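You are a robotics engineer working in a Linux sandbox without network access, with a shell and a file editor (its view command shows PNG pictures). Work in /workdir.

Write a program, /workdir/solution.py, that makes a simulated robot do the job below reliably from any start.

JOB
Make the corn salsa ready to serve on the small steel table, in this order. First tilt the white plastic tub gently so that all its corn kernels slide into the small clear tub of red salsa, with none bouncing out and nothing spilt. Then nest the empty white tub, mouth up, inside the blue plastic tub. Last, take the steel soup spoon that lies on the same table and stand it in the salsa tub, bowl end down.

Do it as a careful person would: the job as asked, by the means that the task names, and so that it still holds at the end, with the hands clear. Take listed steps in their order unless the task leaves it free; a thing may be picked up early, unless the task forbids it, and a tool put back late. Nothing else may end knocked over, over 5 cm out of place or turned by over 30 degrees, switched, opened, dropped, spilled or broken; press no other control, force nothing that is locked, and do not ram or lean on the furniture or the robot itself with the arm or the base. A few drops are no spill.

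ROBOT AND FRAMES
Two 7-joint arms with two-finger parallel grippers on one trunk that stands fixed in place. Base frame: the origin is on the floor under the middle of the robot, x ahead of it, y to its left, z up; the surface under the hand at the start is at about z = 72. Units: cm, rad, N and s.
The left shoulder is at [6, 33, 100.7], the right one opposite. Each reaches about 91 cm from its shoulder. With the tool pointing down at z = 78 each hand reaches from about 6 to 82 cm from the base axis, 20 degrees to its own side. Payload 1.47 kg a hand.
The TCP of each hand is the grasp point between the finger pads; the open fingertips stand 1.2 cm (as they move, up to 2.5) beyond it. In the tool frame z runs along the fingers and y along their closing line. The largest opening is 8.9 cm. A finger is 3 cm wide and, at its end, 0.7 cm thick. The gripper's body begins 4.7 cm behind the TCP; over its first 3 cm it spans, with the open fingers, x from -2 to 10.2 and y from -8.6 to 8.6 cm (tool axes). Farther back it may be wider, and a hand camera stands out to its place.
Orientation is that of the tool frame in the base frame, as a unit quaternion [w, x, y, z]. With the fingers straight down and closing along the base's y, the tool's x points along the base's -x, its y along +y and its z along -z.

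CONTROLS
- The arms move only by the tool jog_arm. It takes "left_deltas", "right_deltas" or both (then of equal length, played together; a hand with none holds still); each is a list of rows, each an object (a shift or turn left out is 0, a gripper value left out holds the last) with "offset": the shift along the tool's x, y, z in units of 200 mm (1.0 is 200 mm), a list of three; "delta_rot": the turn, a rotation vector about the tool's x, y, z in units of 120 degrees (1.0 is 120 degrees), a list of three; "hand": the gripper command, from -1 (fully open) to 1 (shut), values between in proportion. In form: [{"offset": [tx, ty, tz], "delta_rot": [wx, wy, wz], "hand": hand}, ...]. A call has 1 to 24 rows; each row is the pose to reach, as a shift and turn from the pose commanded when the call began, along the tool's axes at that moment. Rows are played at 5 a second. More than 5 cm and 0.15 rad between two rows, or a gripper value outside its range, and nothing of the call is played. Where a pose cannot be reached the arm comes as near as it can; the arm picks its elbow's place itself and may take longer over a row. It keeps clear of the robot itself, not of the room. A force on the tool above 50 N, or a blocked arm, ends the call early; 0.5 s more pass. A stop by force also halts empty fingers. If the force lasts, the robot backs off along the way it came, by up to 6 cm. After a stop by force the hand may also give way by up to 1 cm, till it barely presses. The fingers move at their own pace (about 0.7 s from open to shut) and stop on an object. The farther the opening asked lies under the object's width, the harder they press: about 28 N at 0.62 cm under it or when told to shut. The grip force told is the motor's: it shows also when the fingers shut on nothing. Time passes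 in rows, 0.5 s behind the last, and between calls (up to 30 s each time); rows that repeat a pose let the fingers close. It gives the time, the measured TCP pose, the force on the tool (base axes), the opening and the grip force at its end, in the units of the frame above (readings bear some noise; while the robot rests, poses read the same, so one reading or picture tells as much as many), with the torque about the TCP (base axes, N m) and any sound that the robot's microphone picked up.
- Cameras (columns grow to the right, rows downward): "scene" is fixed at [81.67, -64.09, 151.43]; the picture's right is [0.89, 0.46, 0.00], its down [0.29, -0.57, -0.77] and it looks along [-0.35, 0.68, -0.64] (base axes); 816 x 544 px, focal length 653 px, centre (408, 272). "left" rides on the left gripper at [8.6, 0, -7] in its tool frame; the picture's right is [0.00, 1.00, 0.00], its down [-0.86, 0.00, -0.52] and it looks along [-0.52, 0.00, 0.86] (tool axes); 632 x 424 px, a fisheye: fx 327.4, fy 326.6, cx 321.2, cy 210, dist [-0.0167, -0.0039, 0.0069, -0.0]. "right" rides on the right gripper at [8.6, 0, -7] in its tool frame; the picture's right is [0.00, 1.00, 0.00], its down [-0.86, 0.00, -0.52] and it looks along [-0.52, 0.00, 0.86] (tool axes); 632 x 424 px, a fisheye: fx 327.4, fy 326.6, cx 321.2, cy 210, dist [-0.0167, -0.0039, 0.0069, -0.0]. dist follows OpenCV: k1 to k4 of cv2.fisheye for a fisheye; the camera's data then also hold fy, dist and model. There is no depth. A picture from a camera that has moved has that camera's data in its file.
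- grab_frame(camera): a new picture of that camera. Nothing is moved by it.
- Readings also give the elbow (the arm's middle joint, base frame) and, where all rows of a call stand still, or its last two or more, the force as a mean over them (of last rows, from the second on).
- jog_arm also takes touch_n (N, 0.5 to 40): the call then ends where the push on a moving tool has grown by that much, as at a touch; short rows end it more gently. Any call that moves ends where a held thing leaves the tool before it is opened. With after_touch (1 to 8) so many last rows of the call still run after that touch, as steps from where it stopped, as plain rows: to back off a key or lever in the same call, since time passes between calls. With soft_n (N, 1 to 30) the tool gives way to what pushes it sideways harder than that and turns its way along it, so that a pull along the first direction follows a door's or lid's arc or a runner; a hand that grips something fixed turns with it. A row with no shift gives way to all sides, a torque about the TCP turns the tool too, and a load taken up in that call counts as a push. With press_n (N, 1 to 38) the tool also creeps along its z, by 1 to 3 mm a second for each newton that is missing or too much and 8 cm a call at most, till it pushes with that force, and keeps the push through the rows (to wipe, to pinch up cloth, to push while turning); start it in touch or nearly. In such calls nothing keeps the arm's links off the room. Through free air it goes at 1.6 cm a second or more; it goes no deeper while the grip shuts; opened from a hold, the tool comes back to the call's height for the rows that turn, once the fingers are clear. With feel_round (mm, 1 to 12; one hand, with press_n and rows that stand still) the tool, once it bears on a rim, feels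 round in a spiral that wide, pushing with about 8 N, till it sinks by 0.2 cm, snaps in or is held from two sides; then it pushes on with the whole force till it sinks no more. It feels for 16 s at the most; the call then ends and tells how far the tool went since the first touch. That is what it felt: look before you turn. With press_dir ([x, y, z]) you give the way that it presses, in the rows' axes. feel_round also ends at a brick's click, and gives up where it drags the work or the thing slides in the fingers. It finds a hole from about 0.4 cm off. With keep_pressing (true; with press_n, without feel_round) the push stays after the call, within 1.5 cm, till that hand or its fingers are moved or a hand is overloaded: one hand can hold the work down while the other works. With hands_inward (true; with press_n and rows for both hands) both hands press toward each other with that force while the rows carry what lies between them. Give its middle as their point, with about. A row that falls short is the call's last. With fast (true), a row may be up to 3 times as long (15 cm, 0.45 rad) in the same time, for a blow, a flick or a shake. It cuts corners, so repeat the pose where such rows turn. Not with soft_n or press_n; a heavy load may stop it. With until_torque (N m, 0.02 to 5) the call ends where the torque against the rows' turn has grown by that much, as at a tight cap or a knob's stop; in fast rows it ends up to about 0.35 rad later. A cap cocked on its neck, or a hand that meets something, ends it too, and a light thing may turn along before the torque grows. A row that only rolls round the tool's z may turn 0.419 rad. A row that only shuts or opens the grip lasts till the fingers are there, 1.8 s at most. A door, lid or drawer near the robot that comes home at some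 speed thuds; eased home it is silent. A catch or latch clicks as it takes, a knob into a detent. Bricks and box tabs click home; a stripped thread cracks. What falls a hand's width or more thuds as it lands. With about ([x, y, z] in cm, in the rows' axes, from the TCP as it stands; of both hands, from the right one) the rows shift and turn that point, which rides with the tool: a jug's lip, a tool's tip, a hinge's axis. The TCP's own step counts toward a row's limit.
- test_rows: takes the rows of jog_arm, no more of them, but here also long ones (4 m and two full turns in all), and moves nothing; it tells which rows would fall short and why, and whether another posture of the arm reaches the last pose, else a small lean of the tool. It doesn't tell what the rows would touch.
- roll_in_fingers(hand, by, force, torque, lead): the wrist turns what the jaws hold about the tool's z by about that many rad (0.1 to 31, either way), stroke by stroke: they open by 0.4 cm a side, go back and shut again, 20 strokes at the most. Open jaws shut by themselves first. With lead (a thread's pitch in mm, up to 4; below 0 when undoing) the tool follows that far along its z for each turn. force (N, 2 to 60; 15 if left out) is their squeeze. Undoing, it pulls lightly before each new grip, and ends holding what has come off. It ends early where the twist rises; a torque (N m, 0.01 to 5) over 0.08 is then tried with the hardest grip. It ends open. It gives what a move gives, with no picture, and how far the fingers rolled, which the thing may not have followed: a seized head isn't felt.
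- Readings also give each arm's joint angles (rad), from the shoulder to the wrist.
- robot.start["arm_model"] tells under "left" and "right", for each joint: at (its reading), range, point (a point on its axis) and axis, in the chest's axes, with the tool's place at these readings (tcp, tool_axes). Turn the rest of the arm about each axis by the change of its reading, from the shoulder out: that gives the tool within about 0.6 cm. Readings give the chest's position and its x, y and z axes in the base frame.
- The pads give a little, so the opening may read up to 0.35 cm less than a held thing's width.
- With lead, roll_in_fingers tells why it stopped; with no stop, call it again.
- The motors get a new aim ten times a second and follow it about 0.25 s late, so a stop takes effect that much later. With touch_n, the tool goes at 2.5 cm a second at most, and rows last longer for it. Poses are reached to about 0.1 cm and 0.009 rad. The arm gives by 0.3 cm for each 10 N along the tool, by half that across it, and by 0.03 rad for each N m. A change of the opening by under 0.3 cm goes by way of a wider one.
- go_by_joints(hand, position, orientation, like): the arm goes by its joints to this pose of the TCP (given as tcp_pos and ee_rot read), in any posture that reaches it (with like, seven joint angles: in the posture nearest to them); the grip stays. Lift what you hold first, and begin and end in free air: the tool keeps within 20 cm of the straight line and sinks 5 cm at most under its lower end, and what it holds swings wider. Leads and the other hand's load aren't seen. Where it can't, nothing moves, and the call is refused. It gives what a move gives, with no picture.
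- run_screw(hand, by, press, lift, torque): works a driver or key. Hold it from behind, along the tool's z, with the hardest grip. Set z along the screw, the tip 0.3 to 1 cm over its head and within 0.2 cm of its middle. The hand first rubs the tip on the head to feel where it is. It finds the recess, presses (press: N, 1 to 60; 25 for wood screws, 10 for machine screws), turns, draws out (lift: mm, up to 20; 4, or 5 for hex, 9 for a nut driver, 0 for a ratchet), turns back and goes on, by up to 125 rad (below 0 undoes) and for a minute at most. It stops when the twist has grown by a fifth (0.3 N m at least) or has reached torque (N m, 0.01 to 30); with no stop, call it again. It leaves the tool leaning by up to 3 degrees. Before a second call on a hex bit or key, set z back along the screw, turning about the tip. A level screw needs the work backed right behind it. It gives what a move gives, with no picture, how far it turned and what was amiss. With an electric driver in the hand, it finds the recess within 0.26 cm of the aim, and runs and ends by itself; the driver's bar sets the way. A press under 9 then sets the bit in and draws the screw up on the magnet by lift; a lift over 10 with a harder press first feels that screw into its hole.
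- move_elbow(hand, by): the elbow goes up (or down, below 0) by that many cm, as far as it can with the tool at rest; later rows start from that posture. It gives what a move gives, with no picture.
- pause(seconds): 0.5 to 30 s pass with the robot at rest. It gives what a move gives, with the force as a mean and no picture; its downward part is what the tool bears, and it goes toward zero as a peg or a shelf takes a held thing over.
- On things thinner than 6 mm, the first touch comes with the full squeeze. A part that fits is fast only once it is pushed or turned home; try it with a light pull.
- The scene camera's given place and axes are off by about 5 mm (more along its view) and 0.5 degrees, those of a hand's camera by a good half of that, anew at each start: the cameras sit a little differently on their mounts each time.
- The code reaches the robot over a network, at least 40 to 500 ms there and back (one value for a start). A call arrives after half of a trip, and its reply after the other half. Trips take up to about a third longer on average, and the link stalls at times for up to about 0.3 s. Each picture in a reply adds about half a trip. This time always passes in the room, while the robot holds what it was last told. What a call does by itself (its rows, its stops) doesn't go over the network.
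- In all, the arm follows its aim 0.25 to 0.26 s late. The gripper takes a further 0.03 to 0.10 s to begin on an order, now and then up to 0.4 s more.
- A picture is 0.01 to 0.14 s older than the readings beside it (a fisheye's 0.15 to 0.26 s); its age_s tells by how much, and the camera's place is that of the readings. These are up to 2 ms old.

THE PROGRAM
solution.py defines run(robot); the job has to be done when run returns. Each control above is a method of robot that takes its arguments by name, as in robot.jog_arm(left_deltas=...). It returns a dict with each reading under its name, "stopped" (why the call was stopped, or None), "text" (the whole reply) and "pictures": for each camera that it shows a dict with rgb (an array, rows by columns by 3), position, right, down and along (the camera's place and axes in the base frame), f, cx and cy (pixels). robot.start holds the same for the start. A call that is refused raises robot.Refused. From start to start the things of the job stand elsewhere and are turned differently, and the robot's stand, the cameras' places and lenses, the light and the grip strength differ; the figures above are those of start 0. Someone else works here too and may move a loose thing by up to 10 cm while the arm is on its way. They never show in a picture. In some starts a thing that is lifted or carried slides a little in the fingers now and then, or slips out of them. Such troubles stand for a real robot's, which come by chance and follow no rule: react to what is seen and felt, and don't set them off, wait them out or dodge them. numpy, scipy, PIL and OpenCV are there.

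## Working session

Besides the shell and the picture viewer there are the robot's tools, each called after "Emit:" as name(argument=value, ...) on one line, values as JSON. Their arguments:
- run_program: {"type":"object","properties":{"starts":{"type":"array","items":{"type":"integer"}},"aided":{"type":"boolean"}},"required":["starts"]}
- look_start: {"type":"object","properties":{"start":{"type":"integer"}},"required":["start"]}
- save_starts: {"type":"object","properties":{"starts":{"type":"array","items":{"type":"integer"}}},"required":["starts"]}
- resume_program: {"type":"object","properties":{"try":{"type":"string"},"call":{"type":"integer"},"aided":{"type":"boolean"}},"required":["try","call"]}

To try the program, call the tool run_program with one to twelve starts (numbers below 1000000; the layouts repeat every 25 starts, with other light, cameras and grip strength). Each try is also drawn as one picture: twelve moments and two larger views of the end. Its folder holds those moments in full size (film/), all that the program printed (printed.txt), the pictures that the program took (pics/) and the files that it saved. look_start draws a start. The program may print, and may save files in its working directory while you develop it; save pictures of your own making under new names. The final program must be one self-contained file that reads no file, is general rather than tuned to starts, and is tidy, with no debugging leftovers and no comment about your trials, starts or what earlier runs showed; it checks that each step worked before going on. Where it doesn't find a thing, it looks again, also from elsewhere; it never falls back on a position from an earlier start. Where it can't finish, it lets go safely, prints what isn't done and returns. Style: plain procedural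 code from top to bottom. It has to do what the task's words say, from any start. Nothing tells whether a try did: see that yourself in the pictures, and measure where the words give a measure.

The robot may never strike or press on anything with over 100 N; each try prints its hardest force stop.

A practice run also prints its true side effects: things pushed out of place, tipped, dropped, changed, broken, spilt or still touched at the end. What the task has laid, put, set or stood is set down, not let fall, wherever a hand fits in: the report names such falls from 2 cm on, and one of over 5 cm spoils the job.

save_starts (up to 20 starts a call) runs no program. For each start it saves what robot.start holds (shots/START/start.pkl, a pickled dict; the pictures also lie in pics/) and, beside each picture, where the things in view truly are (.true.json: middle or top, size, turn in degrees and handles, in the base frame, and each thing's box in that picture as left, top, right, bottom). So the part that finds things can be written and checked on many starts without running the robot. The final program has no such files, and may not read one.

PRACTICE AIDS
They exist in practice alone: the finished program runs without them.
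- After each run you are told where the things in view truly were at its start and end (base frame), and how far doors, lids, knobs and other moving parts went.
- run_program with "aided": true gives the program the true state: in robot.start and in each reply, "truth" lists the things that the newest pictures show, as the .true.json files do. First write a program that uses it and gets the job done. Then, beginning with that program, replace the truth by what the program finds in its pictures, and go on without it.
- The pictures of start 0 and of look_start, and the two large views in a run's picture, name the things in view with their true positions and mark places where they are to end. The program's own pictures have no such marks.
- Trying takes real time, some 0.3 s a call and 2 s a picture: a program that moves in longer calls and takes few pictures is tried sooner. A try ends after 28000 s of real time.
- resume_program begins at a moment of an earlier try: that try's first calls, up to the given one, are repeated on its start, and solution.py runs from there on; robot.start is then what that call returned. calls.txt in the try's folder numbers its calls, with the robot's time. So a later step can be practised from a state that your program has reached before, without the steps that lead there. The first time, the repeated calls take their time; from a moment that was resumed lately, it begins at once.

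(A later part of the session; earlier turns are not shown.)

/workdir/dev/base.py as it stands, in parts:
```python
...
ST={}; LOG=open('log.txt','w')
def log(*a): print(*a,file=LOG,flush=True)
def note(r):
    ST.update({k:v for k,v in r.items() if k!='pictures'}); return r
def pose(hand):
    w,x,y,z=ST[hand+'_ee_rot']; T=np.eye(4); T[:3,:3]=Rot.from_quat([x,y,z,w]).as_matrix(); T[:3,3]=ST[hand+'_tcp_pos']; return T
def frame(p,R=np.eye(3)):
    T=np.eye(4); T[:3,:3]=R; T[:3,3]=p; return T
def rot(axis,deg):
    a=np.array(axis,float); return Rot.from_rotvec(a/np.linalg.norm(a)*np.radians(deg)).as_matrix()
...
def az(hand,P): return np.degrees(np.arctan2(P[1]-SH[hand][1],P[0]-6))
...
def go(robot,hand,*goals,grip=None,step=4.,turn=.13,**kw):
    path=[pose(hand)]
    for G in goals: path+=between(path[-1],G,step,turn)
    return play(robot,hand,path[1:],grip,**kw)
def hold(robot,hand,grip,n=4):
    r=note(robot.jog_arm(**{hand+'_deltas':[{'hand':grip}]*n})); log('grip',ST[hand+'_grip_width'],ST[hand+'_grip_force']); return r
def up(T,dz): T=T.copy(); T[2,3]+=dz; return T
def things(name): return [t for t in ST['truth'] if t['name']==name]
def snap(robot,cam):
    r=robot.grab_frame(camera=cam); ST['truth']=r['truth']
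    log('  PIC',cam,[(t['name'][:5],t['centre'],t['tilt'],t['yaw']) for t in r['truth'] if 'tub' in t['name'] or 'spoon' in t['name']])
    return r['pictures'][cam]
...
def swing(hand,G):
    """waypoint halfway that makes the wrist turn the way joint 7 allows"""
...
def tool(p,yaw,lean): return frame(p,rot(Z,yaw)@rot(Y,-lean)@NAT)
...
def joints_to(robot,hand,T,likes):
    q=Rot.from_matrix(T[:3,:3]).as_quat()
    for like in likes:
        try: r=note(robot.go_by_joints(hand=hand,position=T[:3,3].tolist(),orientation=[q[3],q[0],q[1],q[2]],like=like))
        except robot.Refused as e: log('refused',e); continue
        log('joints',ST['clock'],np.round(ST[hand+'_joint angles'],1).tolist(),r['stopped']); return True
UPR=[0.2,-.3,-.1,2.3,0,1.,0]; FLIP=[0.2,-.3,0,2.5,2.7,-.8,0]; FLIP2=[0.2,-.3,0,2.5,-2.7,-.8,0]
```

View /tmp/a.png

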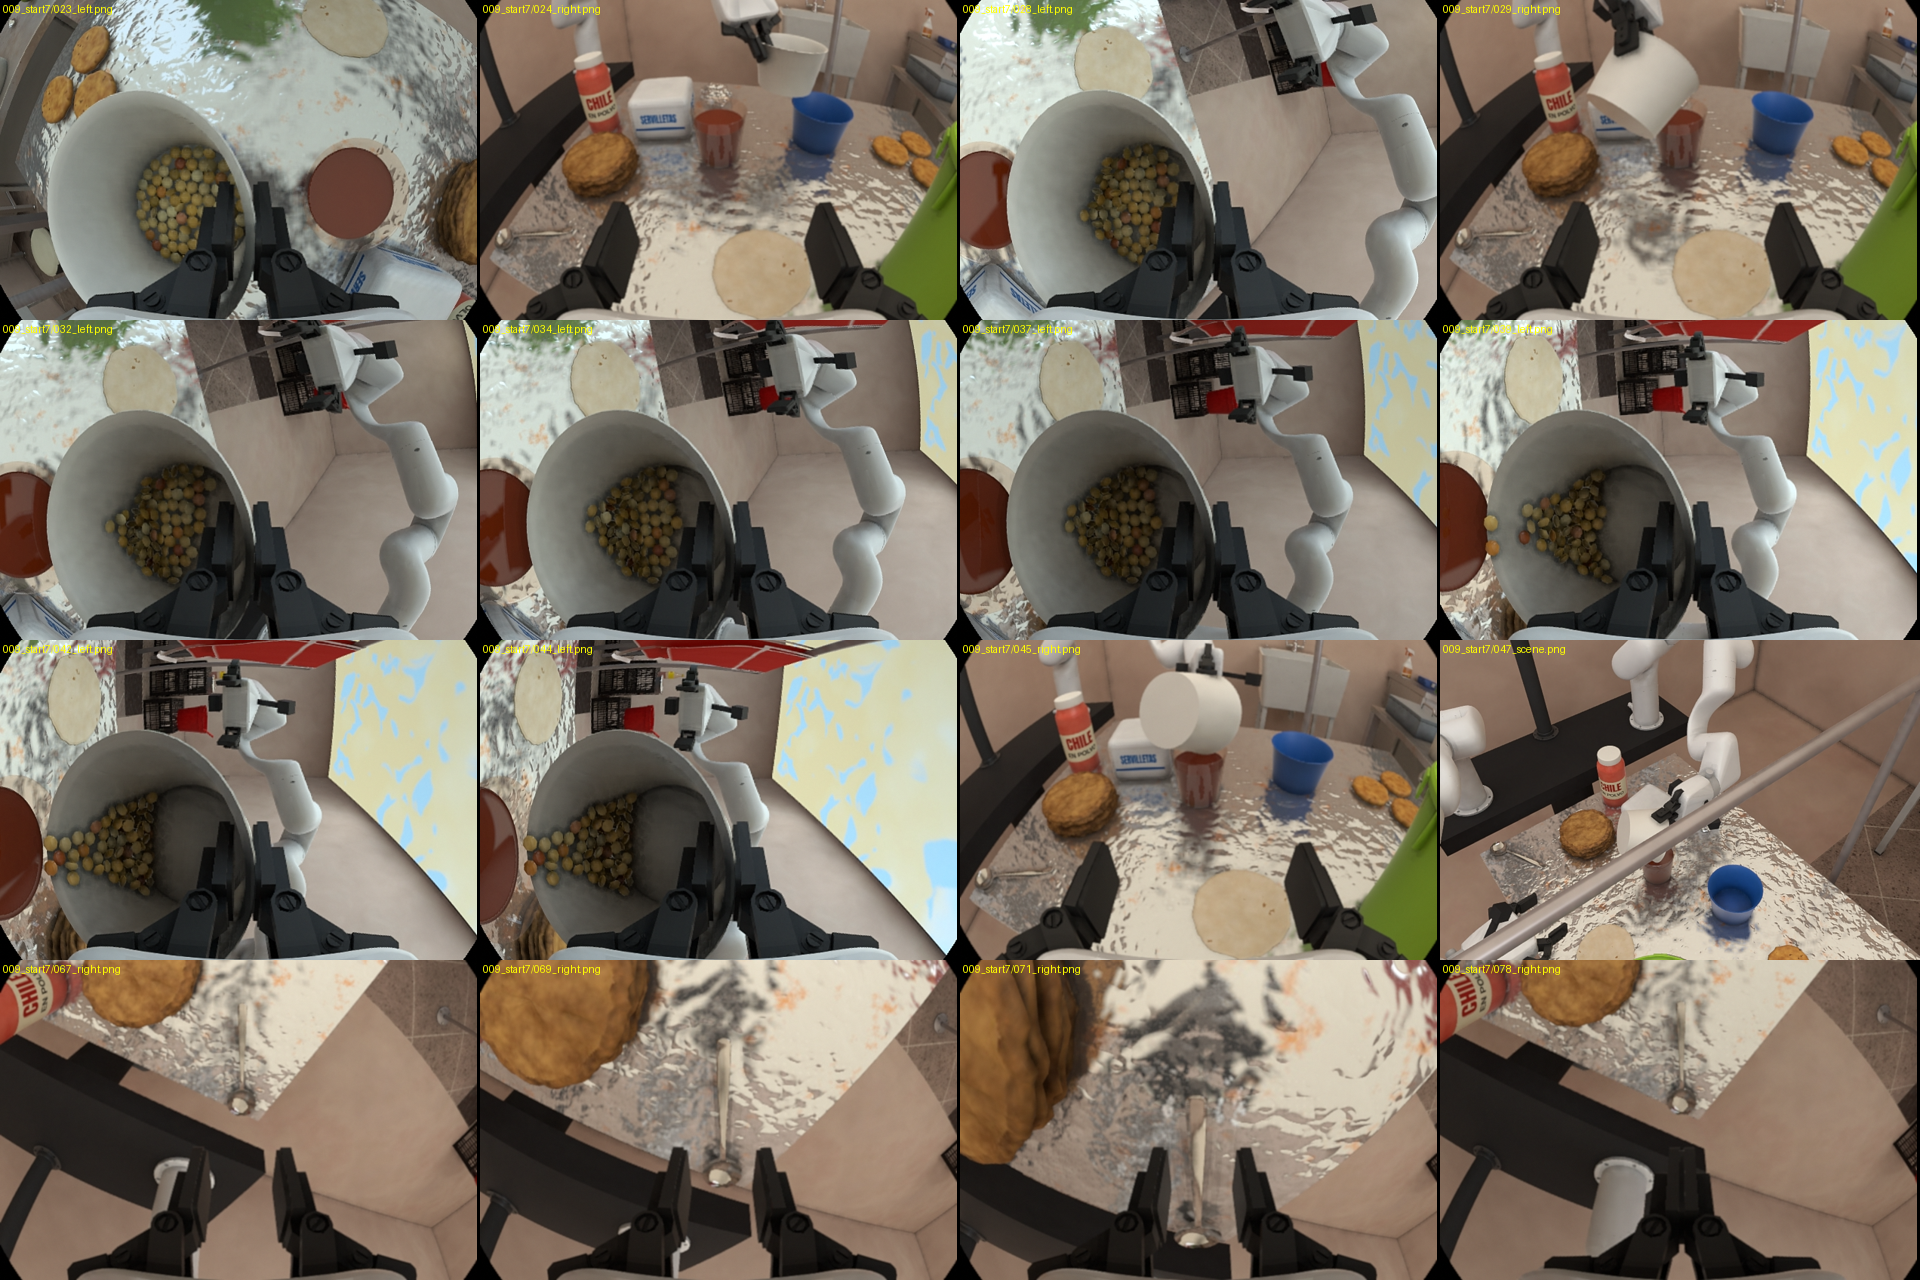

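```bash
cd /workdir && ls dev runs shots && cat dev/base.py
```

```text
dev:
base.py
e1.py
e2.py
e3.py
e4.py
e5.py
geo.py
log.txt
mont.py
reach.py
showlog.py

runs:
002_start0
003_start0
004_start0
005_start0
006_start0
006_start1
006_start10
006_start12
006_start4
006_start5
007_start5
008_start5
009_start5
009_start7

shots:
0
1
10
11
12
13
14
2
3
4
5
6
7
8
9
import numpy as np, cv2, time, json
from scipy.spatial.transform import Rotation as Rot
ST={}; LOG=open('log.txt','w')
def log(*a): print(*a,file=LOG,flush=True)
def note(r):
    ST.update({k:v for k,v in r.items() if k!='pictures'}); return r
def pose(hand):
    w,x,y,z=ST[hand+'_ee_rot']; T=np.eye(4); T[:3,:3]=Rot.from_quat([x,y,z,w]).as_matrix(); T[:3,3]=ST[hand+'_tcp_pos']; return T
def frame(p,R=np.eye(3)):
    T=np.eye(4); T[:3,:3]=R; T[:3,3]=p; return T
def rot(axis,deg):
    a=np.array(axis,float); return Rot.from_rotvec(a/np.linalg.norm(a)*np.radians(deg)).as_matrix()
DOWN=np.diag([-1.,1,-1]); NAT=np.diag([1.,-1,-1]); X,Y,Z=np.eye(3); inv=np.linalg.inv
SH={'left':np.array([6,33,100.7]),'right':np.array([6,-33,100.7])}
def az(hand,P): return np.degrees(np.arctan2(P[1]-SH[hand][1],P[0]-6))
def margin(hand,T):
    v=SH[hand]-(T[:3,3]-24.7*T[:3,2]); h=v@T[:3,2]; rho=np.sqrt(v@v-h*h); return 64.87-np.hypot(rho-7.6,h)
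def between(A,B,step=4.,turn=.13):
    rv=Rot.from_matrix(A[:3,:3].T@B[:3,:3]).as_rotvec()
    n=max(1,int(np.ceil(max(np.linalg.norm(B[:3,3]-A[:3,3])/step,np.linalg.norm(rv)/turn))))
    return [frame(A[:3,3]+(B[:3,3]-A[:3,3])*s,A[:3,:3]@Rot.from_rotvec(rv*s).as_matrix()) for s in np.arange(1,n+1)/n]
def rows(hand,path,grip=None):
    Ti=np.linalg.inv(pose(hand)); out=[]
    for T in path:
        D=Ti@T; r={'offset':(D[:3,3]/20).tolist(),'delta_rot':(Rot.from_matrix(D[:3,:3]).as_rotvec()/np.radians(120)).tolist()}
        if grip is not None: r['hand']=grip
        out.append(r)
    return out
def play(robot,hand,path,grip=None,**kw):
    for i in range(0,len(path),24):
        r=note(robot.jog_arm(**{hand+'_deltas':rows(hand,path[i:i+24],grip)},**kw))
        if r['stopped']: log('STOP',r['stopped'][:90]); break
    e=np.linalg.inv(path[-1])@pose(hand)
    log(hand,ST['clock'],ST[hand+'_tcp_pos'],'err',np.linalg.norm(e[:3,3]).round(1),np.linalg.norm(Rot.from_matrix(e[:3,:3]).as_rotvec()).round(2),'Fz',ST[hand+'_force'][2],'w',ST[hand+'_grip_width'],'q',np.round(ST[hand+'_joint angles'],1).tolist(),'elb',round(ST[hand+'_elbow'][2]), *[l for l in r['text'].split('\n') if 'sound' in l.lower() or 'hear' in l.lower()])
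    return r
def go(robot,hand,*goals,grip=None,step=4.,turn=.13,**kw):
    path=[pose(hand)]
    for G in goals: path+=between(path[-1],G,step,turn)
    return play(robot,hand,path[1:],grip,**kw)
def hold(robot,hand,grip,n=4):
    r=note(robot.jog_arm(**{hand+'_deltas':[{'hand':grip}]*n})); log('grip',ST[hand+'_grip_width'],ST[hand+'_grip_force']); return r
def up(T,dz): T=T.copy(); T[2,3]+=dz; return T
def things(name): return [t for t in ST['truth'] if t['name']==name]
def snap(robot,cam):
    r=robot.grab_frame(camera=cam); ST['truth']=r['truth']
    log('  PIC',cam,[(t['name'][:5],t['centre'],t['tilt'],t['yaw']) for t in r['truth'] if 'tub' in t['name'] or 'spoon' in t['name']])
    return r['pictures'][cam]
def yaw_of(T):
    y=T[:3,1]; return np.degrees(np.arctan2(y[0],-y[1]))
def swing(hand,G):
    """waypoint halfway that makes the wrist turn the way joint 7 allows"""
    A=pose(hand); q7=np.degrees(ST[hand+'_joint angles'][6])*(1 if hand=='left' else -1)
    wrap=lambda a:(a+180)%360-180
    now=q7+wrap(yaw_of(A)-az(hand,A[:3,3])-q7); then=wrap(yaw_of(G)-az(hand,G[:3,3]))
    turn=then+az(hand,G[:3,3])-now-az(hand,A[:3,3])
    G0=frame(G[:3,3],rot(Z,-turn)@G[:3,:3]); n=int(np.ceil(max(abs(turn)/60,1)))
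    rv=Rot.from_matrix(A[:3,:3].T@G0[:3,:3]).as_rotvec()
    return [frame(A[:3,3]+(G[:3,3]-A[:3,3])*s,rot(Z,turn*s)@A[:3,:3]@Rot.from_rotvec(rv*s).as_matrix()) for s in np.arange(1,n+1)/n]
def tool(p,yaw,lean): return frame(p,rot(Z,yaw)@rot(Y,-lean)@NAT)
def tub_grip(a,depth):
    r=np.radians(a)
    return frame([0,-6.1,0],rot(X,9.5))@frame([-.008*a,0,2.45*np.cos(r)+1.5*np.sin(r)-depth],rot(Y,-a)@NAT)
def tub_at(P,a): return frame(P,rot(Z,az('left',P)-np.degrees(np.arctan2(10,24.7*np.sin(np.radians(a))))))
def joints_to(robot,hand,T,likes):
    q=Rot.from_matrix(T[:3,:3]).as_quat()
    for like in likes:
        try: r=note(robot.go_by_joints(hand=hand,position=T[:3,3].tolist(),orientation=[q[3],q[0],q[1],q[2]],like=like))
        except robot.Refused as e: log('refused',e); continue
        log('joints',ST['clock'],np.round(ST[hand+'_joint angles'],1).tolist(),r['stopped']); return True
UPR=[0.2,-.3,-.1,2.3,0,1.,0]; FLIP=[0.2,-.3,0,2.5,2.7,-.8,0]; FLIP2=[0.2,-.3,0,2.5,-2.7,-.8,0]
```

```bash
cd /workdir && cat dev/e4.py && cat dev/geo.py && cat dev/mont.py dev/showlog.py
```

```text
def white(): return max(things('plastic tub'),key=lambda t:t['centre'][1])
def blue(): return min(things('plastic tub'),key=lambda t:t['centre'][1])
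def run(robot):
    note(robot.start)
    R,L=pose('right'),pose('left')
    go(robot,'right',frame([38,-30,112],R[:3,:3])); go(robot,'right',*swing('right',tool([42,-30,102],0,15)))
    go(robot,'left',frame([42,30,112],L[:3,:3])); go(robot,'left',*swing('left',tool([60,18,107],-10,40)),grip=.2)
    snap(robot,'right'); snap(robot,'scene'); snap(robot,'left')
    S=np.r_[things('salsa tub')[0]['centre'][:2],82.2]; W=np.r_[white()['centre'][:2],81]; B=np.r_[blue()['centre'][:2],81]
    for a in (25,30,35,40,45):
        H=tub_grip(a,4.0); T=tub_at(W,a)
        if margin('left',T@H)>1.5: break
    G=T@H; log('a',a)
    go(robot,'left',up(G,12)); snap(robot,'left')
    W=np.r_[white()['centre'][:2],81]; T=tub_at(W,a); G=T@H
    go(robot,'left',up(G,5.2)); snap(robot,'left')
    go(robot,'left',G,step=1,touch_n=5); hold(robot,'left',1)
    H=inv(T)@pose('left')
    go(robot,'left',up(G,12.5),step=1.5); snap(robot,'left')
    f=az('left',S); daz=f+98; d=rot(Z,daz)@X
    def at(th,e=1.6):
        Rt=rot(np.cross(Z,d),th); lip=Rt@(6.5*d); foot=Rt@(5*d-9*Z)
        p=S-e*d; p[2]=S[2]+0.7+max(0,lip[2]-foot[2])
        return frame(p-lip,Rt@rot(Z,daz-90))@H
    go(robot,'right',tool(S+[6,-31,11],100,80))
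    K=tub_at(S+14*(rot(Z,f+70)@X)+[0,0,11.3],a)
    go(robot,'left',K@H,step=2.5,turn=.1); snap(robot,'left'); snap(robot,'right')
    go(robot,'left',up(at(35),1.5),step=2,turn=.07)
    play(robot,'left',[at(t) for t in np.arange(38,58,2)]); snap(robot,'left'); snap(robot,'right')
    for t0 in range(56,110,9):
        play(robot,'left',[at(t) for t in np.arange(t0,t0+9.1,.5)]); snap(robot,'left')
    snap(robot,'right'); snap(robot,'scene')
    play(robot,'left',[at(t) for t in np.arange(108,34,-6)])
    K=tub_at(B+13*(rot(Z,az('left',B)+90)@X)+[0,0,12],a)
    go(robot,'left',K@H,step=2.5,turn=.1); snap(robot,'left'); snap(robot,'right')
    N=tub_at(B,a)@H
    go(robot,'left',up(N,11),step=2.5); snap(robot,'left'); snap(robot,'right')
    go(robot,'left',up(N,4.2),step=.5,touch_n=3)
    hold(robot,'left',.55)
    go(robot,'left',up(N,14),step=2); snap(robot,'left')
    go(robot,'left',tool(S+[8,28,14],-105,60))
    go(robot,'right',tool([42,-30,102],0,15),grip=.25); snap(robot,'right')
    sp=things('soup spoon')[0]; psi=sp['yaw']; s=rot(Z,psi)@X; c=np.r_[sp['centre'][:2],72]
    beta=8; g=c-5.6*s
    G=tool(g+[0,0,2.75]-.35*s,psi+180,-beta)
    away=np.cos(np.radians(psi-az('right',g)))>0
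    joints_to(robot,'right',up(G,24),[FLIP,FLIP2] if away else [UPR]); snap(robot,'right')
    go(robot,'right',up(G,10)); snap(robot,'right')
    go(robot,'right',up(G,2)); snap(robot,'right'); go(robot,'right',up(G,-1),step=.3,touch_n=3)
    go(robot,'right',up(pose('right'),.3)); hold(robot,'right',1)
    Hs=inv(frame(c+8.85*s+[0,0,.9],rot(Z,psi)))@pose('right')
    go(robot,'right',up(G,24),step=2); snap(robot,'right')
    fr=az('right',S); u=rot(Z,fr)@X
    def sp_at(p,pitch): return frame(p,rot(Z,fr+180)@rot(Y,pitch))@Hs
    joints_to(robot,'right',sp_at(S-15*u+[0,0,8],50),[UPR]); snap(robot,'right'); snap(robot,'left')
    go(robot,'right',sp_at(S-1.2*u+[0,0,3],63)); snap(robot,'right'); snap(robot,'left')
    go(robot,'right',sp_at(S-1.2*u+[0,0,-10.5],63),step=.5,touch_n=2); snap(robot,'left')
    tip=(pose('right')@inv(Hs))[:3,3]; log('tip',tip)
    hold(robot,'right',.3); snap(robot,'left')
    go(robot,'right',pose('right')@frame([0,0,-7]),step=1.5); snap(robot,'right')
    go(robot,'right',tool(S-12*u+[0,0,20],fr,35)); snap(robot,'right'); snap(robot,'scene')
import numpy as np, pickle, json, cv2
def load(i): return pickle.load(open(f'/workdir/shots/{i}/start.pkl','rb'))
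def truth(i):
    th={}
    for c in ['scene','left','right']:
        for t in json.load(open(f'/workdir/shots/{i}/pics/000_{c}.true.json'))['things']:
            th[(t['name'],tuple(t['centre']))]=t
    return list(th.values())
def proj(p,P):
    P=np.asarray(P,float); d=P-p['position']
    x,y,z=d@p['right'],d@p['down'],d@p['along']
    if p.get('model')=='fisheye':
        r=np.hypot(x,y); th=np.arctan2(r,z); k=p['dist']
        td=th*(1+k[0]*th**2+k[1]*th**4+k[2]*th**6+k[3]*th**8); s=td/np.maximum(r,1e-9)
        return np.stack([p['cx']+p['f']*x*s,p['cy']+p['fy']*y*s],-1)
    return np.stack([p['cx']+p['f']*x/z,p['cy']+p['f']*y/z],-1)
def ray(p,uv):
    uv=np.asarray(uv,float)
    a=(uv[...,0]-p['cx'])/p['f']; b=(uv[...,1]-p['cy'])/p.get('fy',p['f'])
    if p.get('model')=='fisheye':
        td=np.hypot(a,b); th=td.copy(); k=p['dist']
        for _ in range(8): th=td/(1+k[0]*th**2+k[1]*th**4+k[2]*th**6+k[3]*th**8)
        s=np.sin(th)/np.maximum(td,1e-9); a,b,c=a*s,b*s,np.cos(th)
    else: c=np.ones_like(a)
    d=a[...,None]*p['right']+b[...,None]*p['down']+c[...,None]*p['along']
    return d/np.linalg.norm(d,axis=-1,keepdims=True)
def onz(p,uv,z):
    d=ray(p,uv); return p['position']+d*((z-p['position'][2])/d[...,2])[...,None]
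def loadpic(path):
    from PIL import Image
    p=json.load(open(path.replace('.png','.json')))
    for k in ['position','right','down','along','dist']:
        if k in p: p[k]=np.array(p[k])
    p['rgb']=np.array(Image.open(path).convert('RGB')); return p
import sys
from PIL import Image, ImageDraw
# mont.py cols width files...
cols=int(sys.argv[1]); w=int(sys.argv[2]); fs=sys.argv[3:]
h=int(w*2/3)
im=Image.new('RGB',(w*cols,h*((len(fs)+cols-1)//cols)))
for j,f in enumerate(fs):
    a=Image.open(f).convert('RGB'); a.thumbnail((w,h)) if a.width>=w else None
    if a.width<w: s=min(w/a.width,h/a.height); a=a.resize((int(a.width*s),int(a.height*s)),Image.LANCZOS)
    ImageDraw.Draw(a).text((3,3),'/'.join(f.split('/')[-3::2]),fill=(255,255,0))
    im.paste(a,(w*(j%cols),h*(j//cols)))
im.save('/tmp/a.png')
import sys,re,ast
last=None
for l in open(sys.argv[1]):
    if l.startswith('  PIC'):
        cam,rest=l.strip().split(' ',2)[1:]; d=ast.literal_eval(rest)
        new=[x for x in d if last is None or x not in last]; last=(last or [])+new
        if new: print('   ',cam,' '.join(f"{n}{c}t{t}" for n,c,t,y in new).replace(', ',' '))
    else: print(l.rstrip().replace(', ',' '))
```

```bash
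cd /workdir && ls runs/009_start7 runs/009_start7/pics | head -120 && python3 dev/showlog.py runs/009_start7/log.txt | tail -30; cat dev/e5.py; cat shots/0/pics/000_right.true.json | head -80
```

```text
runs/009_start7:
calls.txt
film
film.png
log.txt
pics
printed.txt
solution.py

runs/009_start7/pics:
000_left.json
000_left.png
000_right.json
000_right.png
000_scene.json
000_scene.png
008_right.json
008_right.png
009_scene.json
009_scene.png
010_left.json
010_left.png
012_left.json
012_left.png
014_left.json
014_left.png
019_left.json
019_left.png
023_left.json
023_left.png
024_right.json
024_right.png
028_left.json
028_left.png
029_right.json
029_right.png
032_left.json
032_left.png
034_left.json
034_left.png
037_left.json
037_left.png
039_left.json
039_left.png
042_left.json
042_left.png
044_left.json
044_left.png
045_right.json
045_right.png
047_scene.json
047_scene.png
051_left.json
051_left.png
052_right.json
052_right.png
054_left.json
054_left.png
055_right.json
055_right.png
060_left.json
060_left.png
064_right.json
064_right.png
067_right.json
067_right.png
069_right.json
069_right.png
071_right.json
071_right.png
078_right.json
078_right.png
080_right.json
080_right.png
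081_left.json
081_left.png
083_right.json
083_right.png
084_left.json
084_left.png
088_left.json
088_left.png
090_left.json
090_left.png
092_right.json
092_right.png
095_right.json
095_right.png
096_scene.json
096_scene.png
    left plast[60.1 -6.4 90.4]t111
    right plast[60.2 -6.3 90.4]t111
left 74.2 [56.07 -14.19 96.0] err 0.2 0.01 Fz -0.2 w 0.9 q [0.6 0.4 0.2 1.9 0.6 0.2 -0.1] elb 126
left 78.8 [81.3 13.76 91.97] err 0.2 0.0 Fz -0.4 w 0.9 q [0.1 0.8 0.1 1.3 0.3 0.5 -0.9] elb 118
    left plast[85.7 17.6 88.5]t1
left 81.0 [76.33 2.29 91.19] err 0.1 0.01 Fz 0.5 w 0.9 q [0.3 0.7 0.2 1.4 0.2 0.4 -0.8] elb 119
    left plast[81.2 5.2 87.7]t2
    right plast[81.2 5.3 87.7]t2
left 85.8 [76.41 2.47 84.2] err 0.2 0.0 Fz -0.2 w 0.9 q [0.2 0.9 0.2 1.4 0.2 0.3 -0.9] elb 116
grip 1.96 0.0
left 89.1 [76.49 2.45 94.25] err 0.2 0.0 Fz -0.2 w 1.96 q [0.3 0.7 0.1 1.4 0.3 0.5 -0.8] elb 119
    left plast[81.4 5.6 79.5]t1 plast[81.3 5.6 76.5]t0
left 91.7 [69.04 24.87 95.9] err 0.3 0.0 Fz -0.6 w 1.96 q [-0.4 1.1 0.6 0.8 0.5 1.7 -1.9] elb 111
right 95.6 [41.81 -30.1 101.67] err 0.4 0.01 Fz 0.6 w 3.36 q [0.1 -0.6 -0.0 2.5 -0.1 1.0 0.1] elb 128
joints 97.2 [0.3 -0.4 -0.0 2.3 -0.1 1.3 -0.3] None
right 98.9 [38.3 -27.24 84.56] err 0.2 0.0 Fz 0.0 w 3.36 q [0.3 -0.2 -0.0 2.6 -0.1 0.9 -0.3] elb 131
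right 100.2 [38.72 -27.54 76.99] err 0.4 0.0 Fz 0.1 w 3.36 q [0.2 0.1 -0.1 2.6 -0.1 0.6 -0.3] elb 130
STOP stopped in row 10 (right hand): the force on the tool changed by as much as was asked; the
right 103.0 [38.18 -27.3 74.66] err 0.9 0.0 Fz 0.5 w 3.36 q [0.2 0.1 -0.1 2.6 -0.1 0.5 -0.3] elb 129
right 103.9 [38.26 -27.22 74.96] err 0.1 0.0 Fz 0.1 w 3.36 q [0.2 0.1 -0.0 2.6 -0.1 0.5 -0.3] elb 130
grip 0.0 17.3
right 108.9 [38.25 -27.31 98.58] err 0.2 0.0 Fz -0.2 w 0.0 q [0.2 -0.4 -0.0 2.3 -0.1 1.3 -0.3] elb 130
    right soup [33.3 -30.3 72.9]t0
joints 111.2 [-0.2 -0.2 0.7 2.3 0.3 0.2 -0.2] None
right 113.1 [64.38 -1.28 99.59] err 0.4 0.0 Fz 1.2 w 0.0 q [0.6 0.3 -0.2 2.1 -0.7 -0.2 0.7] elb 127
right 120.5 [64.28 -1.17 85.8] err 0.1 0.0 Fz -0.3 w 0.0 q [0.9 0.7 -0.5 2.1 -0.4 -0.6 0.6] elb 121
tip [60.08917681 -3.56883609 71.7462691 ]
grip 3.09 0.0
right 124.6 [59.12 -3.94 89.77] err 0.2 0.0 Fz 0.4 w 3.09 q [1.0 0.4 -0.6 2.3 -0.4 -0.6 0.5] elb 126
right 127.8 [50.66 -9.01 101.94] err 0.3 0.01 Fz -0.9 w 3.09 q [0.4 -0.3 0.1 2.4 0.1 0.4 -0.1] elb 130
def tr(robot,hand,path):
    r=robot.test_rows(**{hand+'_deltas':rows(hand,path)}); s=r.get(hand+' hand would fall short')
    return s
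def run(robot):
    note(robot.start)
    R,L=pose('right'),pose('left')
    go(robot,'right',frame([38,-30,100],R[:3,:3]))
    for beta in (0,-8):
      for x in (22,25,28,32):
        line=''
        for y in (-38,-32,-25):
            for psi in (-45,-15,15,45):
                G=tool([x,y,74.7],psi+180,-beta)
                path=swing('right',up(G,18))+[G]
                s=tr(robot,'right',path); line+=('.' if s is None else 'j' if 'joint 7' in s else 'f' if 'joint' in s else 'X')
                if s and psi==15 and y==-32: log('   ',s[:200])
            line+=' '
        log(beta,x,line)
    G=tool([26,-33,74.7],166,0)
    go(robot,'right',*swing('right',up(G,18))); go(robot,'right',up(G,8)); snap(robot,'right'); go(robot,'right',up(G,2)); snap(robot,'right');snap(robot,'scene')
    go(robot,'right',up(G,25))
    for like in ([0,-.3,0,2.7,2.6,-.4,0],[0,-.3,0,2.7,-2.6,-.4,0]):
        T=up(tool([26,-33,74.7],166,-10),20); q=Rot.from_matrix(T[:3,:3]).as_quat()
        try: r=note(robot.go_by_joints(hand='right',position=T[:3,3].tolist(),orientation=[q[3],q[0],q[1],q[2]],like=like))
        except robot.Refused as e: log('refused',e); continue
        log(ST['right_joint angles'],ST['clock'])
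        go(robot,'right',up(T,-10)); go(robot,'right',up(T,-18)); snap(robot,'scene'); go(robot,'right',T)
{"time_s": 0.0, "things": [{"name": "plastic tub", "centre": [72.2, 29.0, 76.5], "size": [13.4, 13.1, 9.0], "yaw": -90.0, "tilt": 0, "foot_top_z": [72.0, 81.0], "box": [471, 228, 537, 298]}, {"name": "salsa tub", "centre": [57.7, -10.3, 77.1], "size": [10.0, 9.8, 10.2], "yaw": 175.0, "tilt": 0, "foot_top_z": [72.0, 82.2], "box": [294, 171, 355, 245]}, {"name": "plastic tub", "centre": [70.4, 4.8, 76.5], "size": [13.4, 13.1, 9.0], "yaw": 15.0, "tilt": 0, "foot_top_z": [72.0, 81.0], "box": [368, 224, 438, 298]}, {"name": "soup spoon", "centre": [31.7, -25.5, 72.9], "size": [17.7, 4.5, 1.8], "yaw": 152.0, "tilt": 0, "foot_top_z": [72.0, 73.8], "handles": [[33.9, -26.7, 72.9]], "box": [206, -2, 260, 98]}, {"name": "sealed chilli powder jar", "centre": [31.0, 8.0, 81.5], "size": [8.0, 8.0, 19.0], "yaw": 90.0, "tilt": 0, "foot_top_z": [72.0, 91.0], "box": [409, 15, 518, 94]}, {"name": "sealed napkin pack", "centre": [47.0, 10.5, 77.0], "size": [13.0, 13.0, 10.0], "yaw": 102.0, "tilt": 0, "foot_top_z": [72.0, 82.0], "box": [403, 97, 498, 198]}, {"name": "tostada", "centre": [39.4, -7.1, 76.5], "size": [14.9, 15.0, 0.7], "yaw": 30.0, "tilt": 0, "foot_top_z": [76.1, 76.9], "box": [295, 47, 395, 144]}, {"name": "tostada", "centre": [39.8, -7.0, 75.8], "size": [14.9, 15.0, 0.7], "yaw": -20.0, "tilt": 0, "foot_top_z": [75.5, 76.2], "box": [294, 70, 395, 142]}, {"name": "tostada", "centre": [39.3, -6.6, 75.1], "size": [14.9, 15.1, 0.7], "yaw": -70.0, "tilt": 0, "foot_top_z": [74.8, 75.5], "box": [313, 46, 397, 121]}, {"name": "tostada", "centre": [39.8, -7.0, 74.4], "size": [15.2, 15.0, 0.7], "yaw": -120.0, "tilt": 0, "foot_top_z": [74.1, 74.8]}]}
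```

```bash
cd /workdir && python3 dev/mont.py 2 760 runs/009_start7/pics/064_right.png runs/009_start7/pics/067_right.png runs/009_start7/pics/069_right.png runs/009_start7/pics/071_right.png; grep -n "soup" runs/009_start7/log.txt | head -3
```

```text
5:  PIC right [('plast', [91.4, 24.2, 76.5], 0, 30.0), ('salsa', [61.2, -3.1, 77.1], 0, 0.0), ('plast', [81.2, 5.7, 76.5], 0, 13.0), ('soup ', [33.3, -30.4, 72.9], 0, -149.0)]
6:  PIC scene [('plast', [91.4, 24.2, 76.5], 0, 30.0), ('salsa', [61.2, -3.1, 77.1], 0, 0.0), ('plast', [81.2, 5.7, 76.5], 0, 13.0), ('soup ', [33.3, -30.4, 72.9], 0, -149.0)]
7:  PIC left [('plast', [91.4, 24.2, 76.5], 0, 30.0), ('salsa', [61.2, -3.1, 77.1], 0, 0.0), ('plast', [81.2, 5.7, 76.5], 0, 13.0), ('soup ', [33.3, -30.4, 72.9], 0, -149.0)]
```

View /tmp/a.png

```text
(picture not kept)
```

```bash
cd /workdir && cat > dev/e6.py <<'EOF'
def run(robot):
    note(robot.start)
    R,L=pose('right'),pose('left')
    go(robot,'right',frame([38,-30,112],R[:3,:3])); go(robot,'right',*swing('right',tool([42,-30,102],0,15)),grip=.35)
    go(robot,'left',frame([42,30,112],L[:3,:3])); go(robot,'left',*swing('left',tool([60,18,107],-10,40)),grip=.2)
    snap(robot,'right')
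    S=np.r_[things('salsa tub')[0]['centre'][:2],82.2]
    sp=things('soup spoon')[0]; psi=sp['yaw']; s=rot(Z,psi)@X; c=np.r_[sp['centre'][:2],72]
    go(robot,'left',tool(S+[8,28,14],-105,60))
    beta=0; g=c-5.3*s
    G=tool(g+[0,0,2.5],psi+180,-beta)
    away=np.cos(np.radians(psi-az('right',g)))>0
    joints_to(robot,'right',up(G,24),[FLIP,FLIP2] if away else [UPR]); snap(robot,'right')
    go(robot,'right',up(G,10)); snap(robot,'right')
    go(robot,'right',up(G,1.5)); go(robot,'right',up(G,-1),step=.2,touch_n=3)
    log('F',ST['right_force'])
    hold(robot,'right',1); log('F',ST['right_force'],ST['right_tcp_pos']); snap(robot,'right')
    Hs=inv(frame(c+8.85*s+[0,0,.9],rot(Z,psi)))@pose('right')
    go(robot,'right',up(pose('right'),3),step=1); snap(robot,'right')
    go(robot,'right',up(G,24),step=2); snap(robot,'right')
    fr=az('right',S); u=rot(Z,fr)@X
    def sp_at(p,pitch): return frame(p,rot(Z,fr+180)@rot(Y,pitch))@Hs
    joints_to(robot,'right',sp_at(S-15*u+[0,0,8],50),[UPR]); snap(robot,'right'); snap(robot,'left')
    go(robot,'right',sp_at(S-1.2*u+[0,0,3],63)); snap(robot,'right'); snap(robot,'left')
    go(robot,'right',sp_at(S-1.2*u+[0,0,-10.5],63),step=.5,touch_n=2); snap(robot,'left')
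    tip=(pose('right')@inv(Hs))[:3,3]; log('tip',tip)
    hold(robot,'right',.3); snap(robot,'left')
    go(robot,'right',pose('right')@frame([0,0,-7]),step=1.5); snap(robot,'right'); snap(robot,'left')
    go(robot,'right',tool(S-12*u+[0,0,20],fr,35)); snap(robot,'right'); snap(robot,'scene')
EOF
cat dev/base.py dev/e6.py > solution.py
```

```text
(no output)
```

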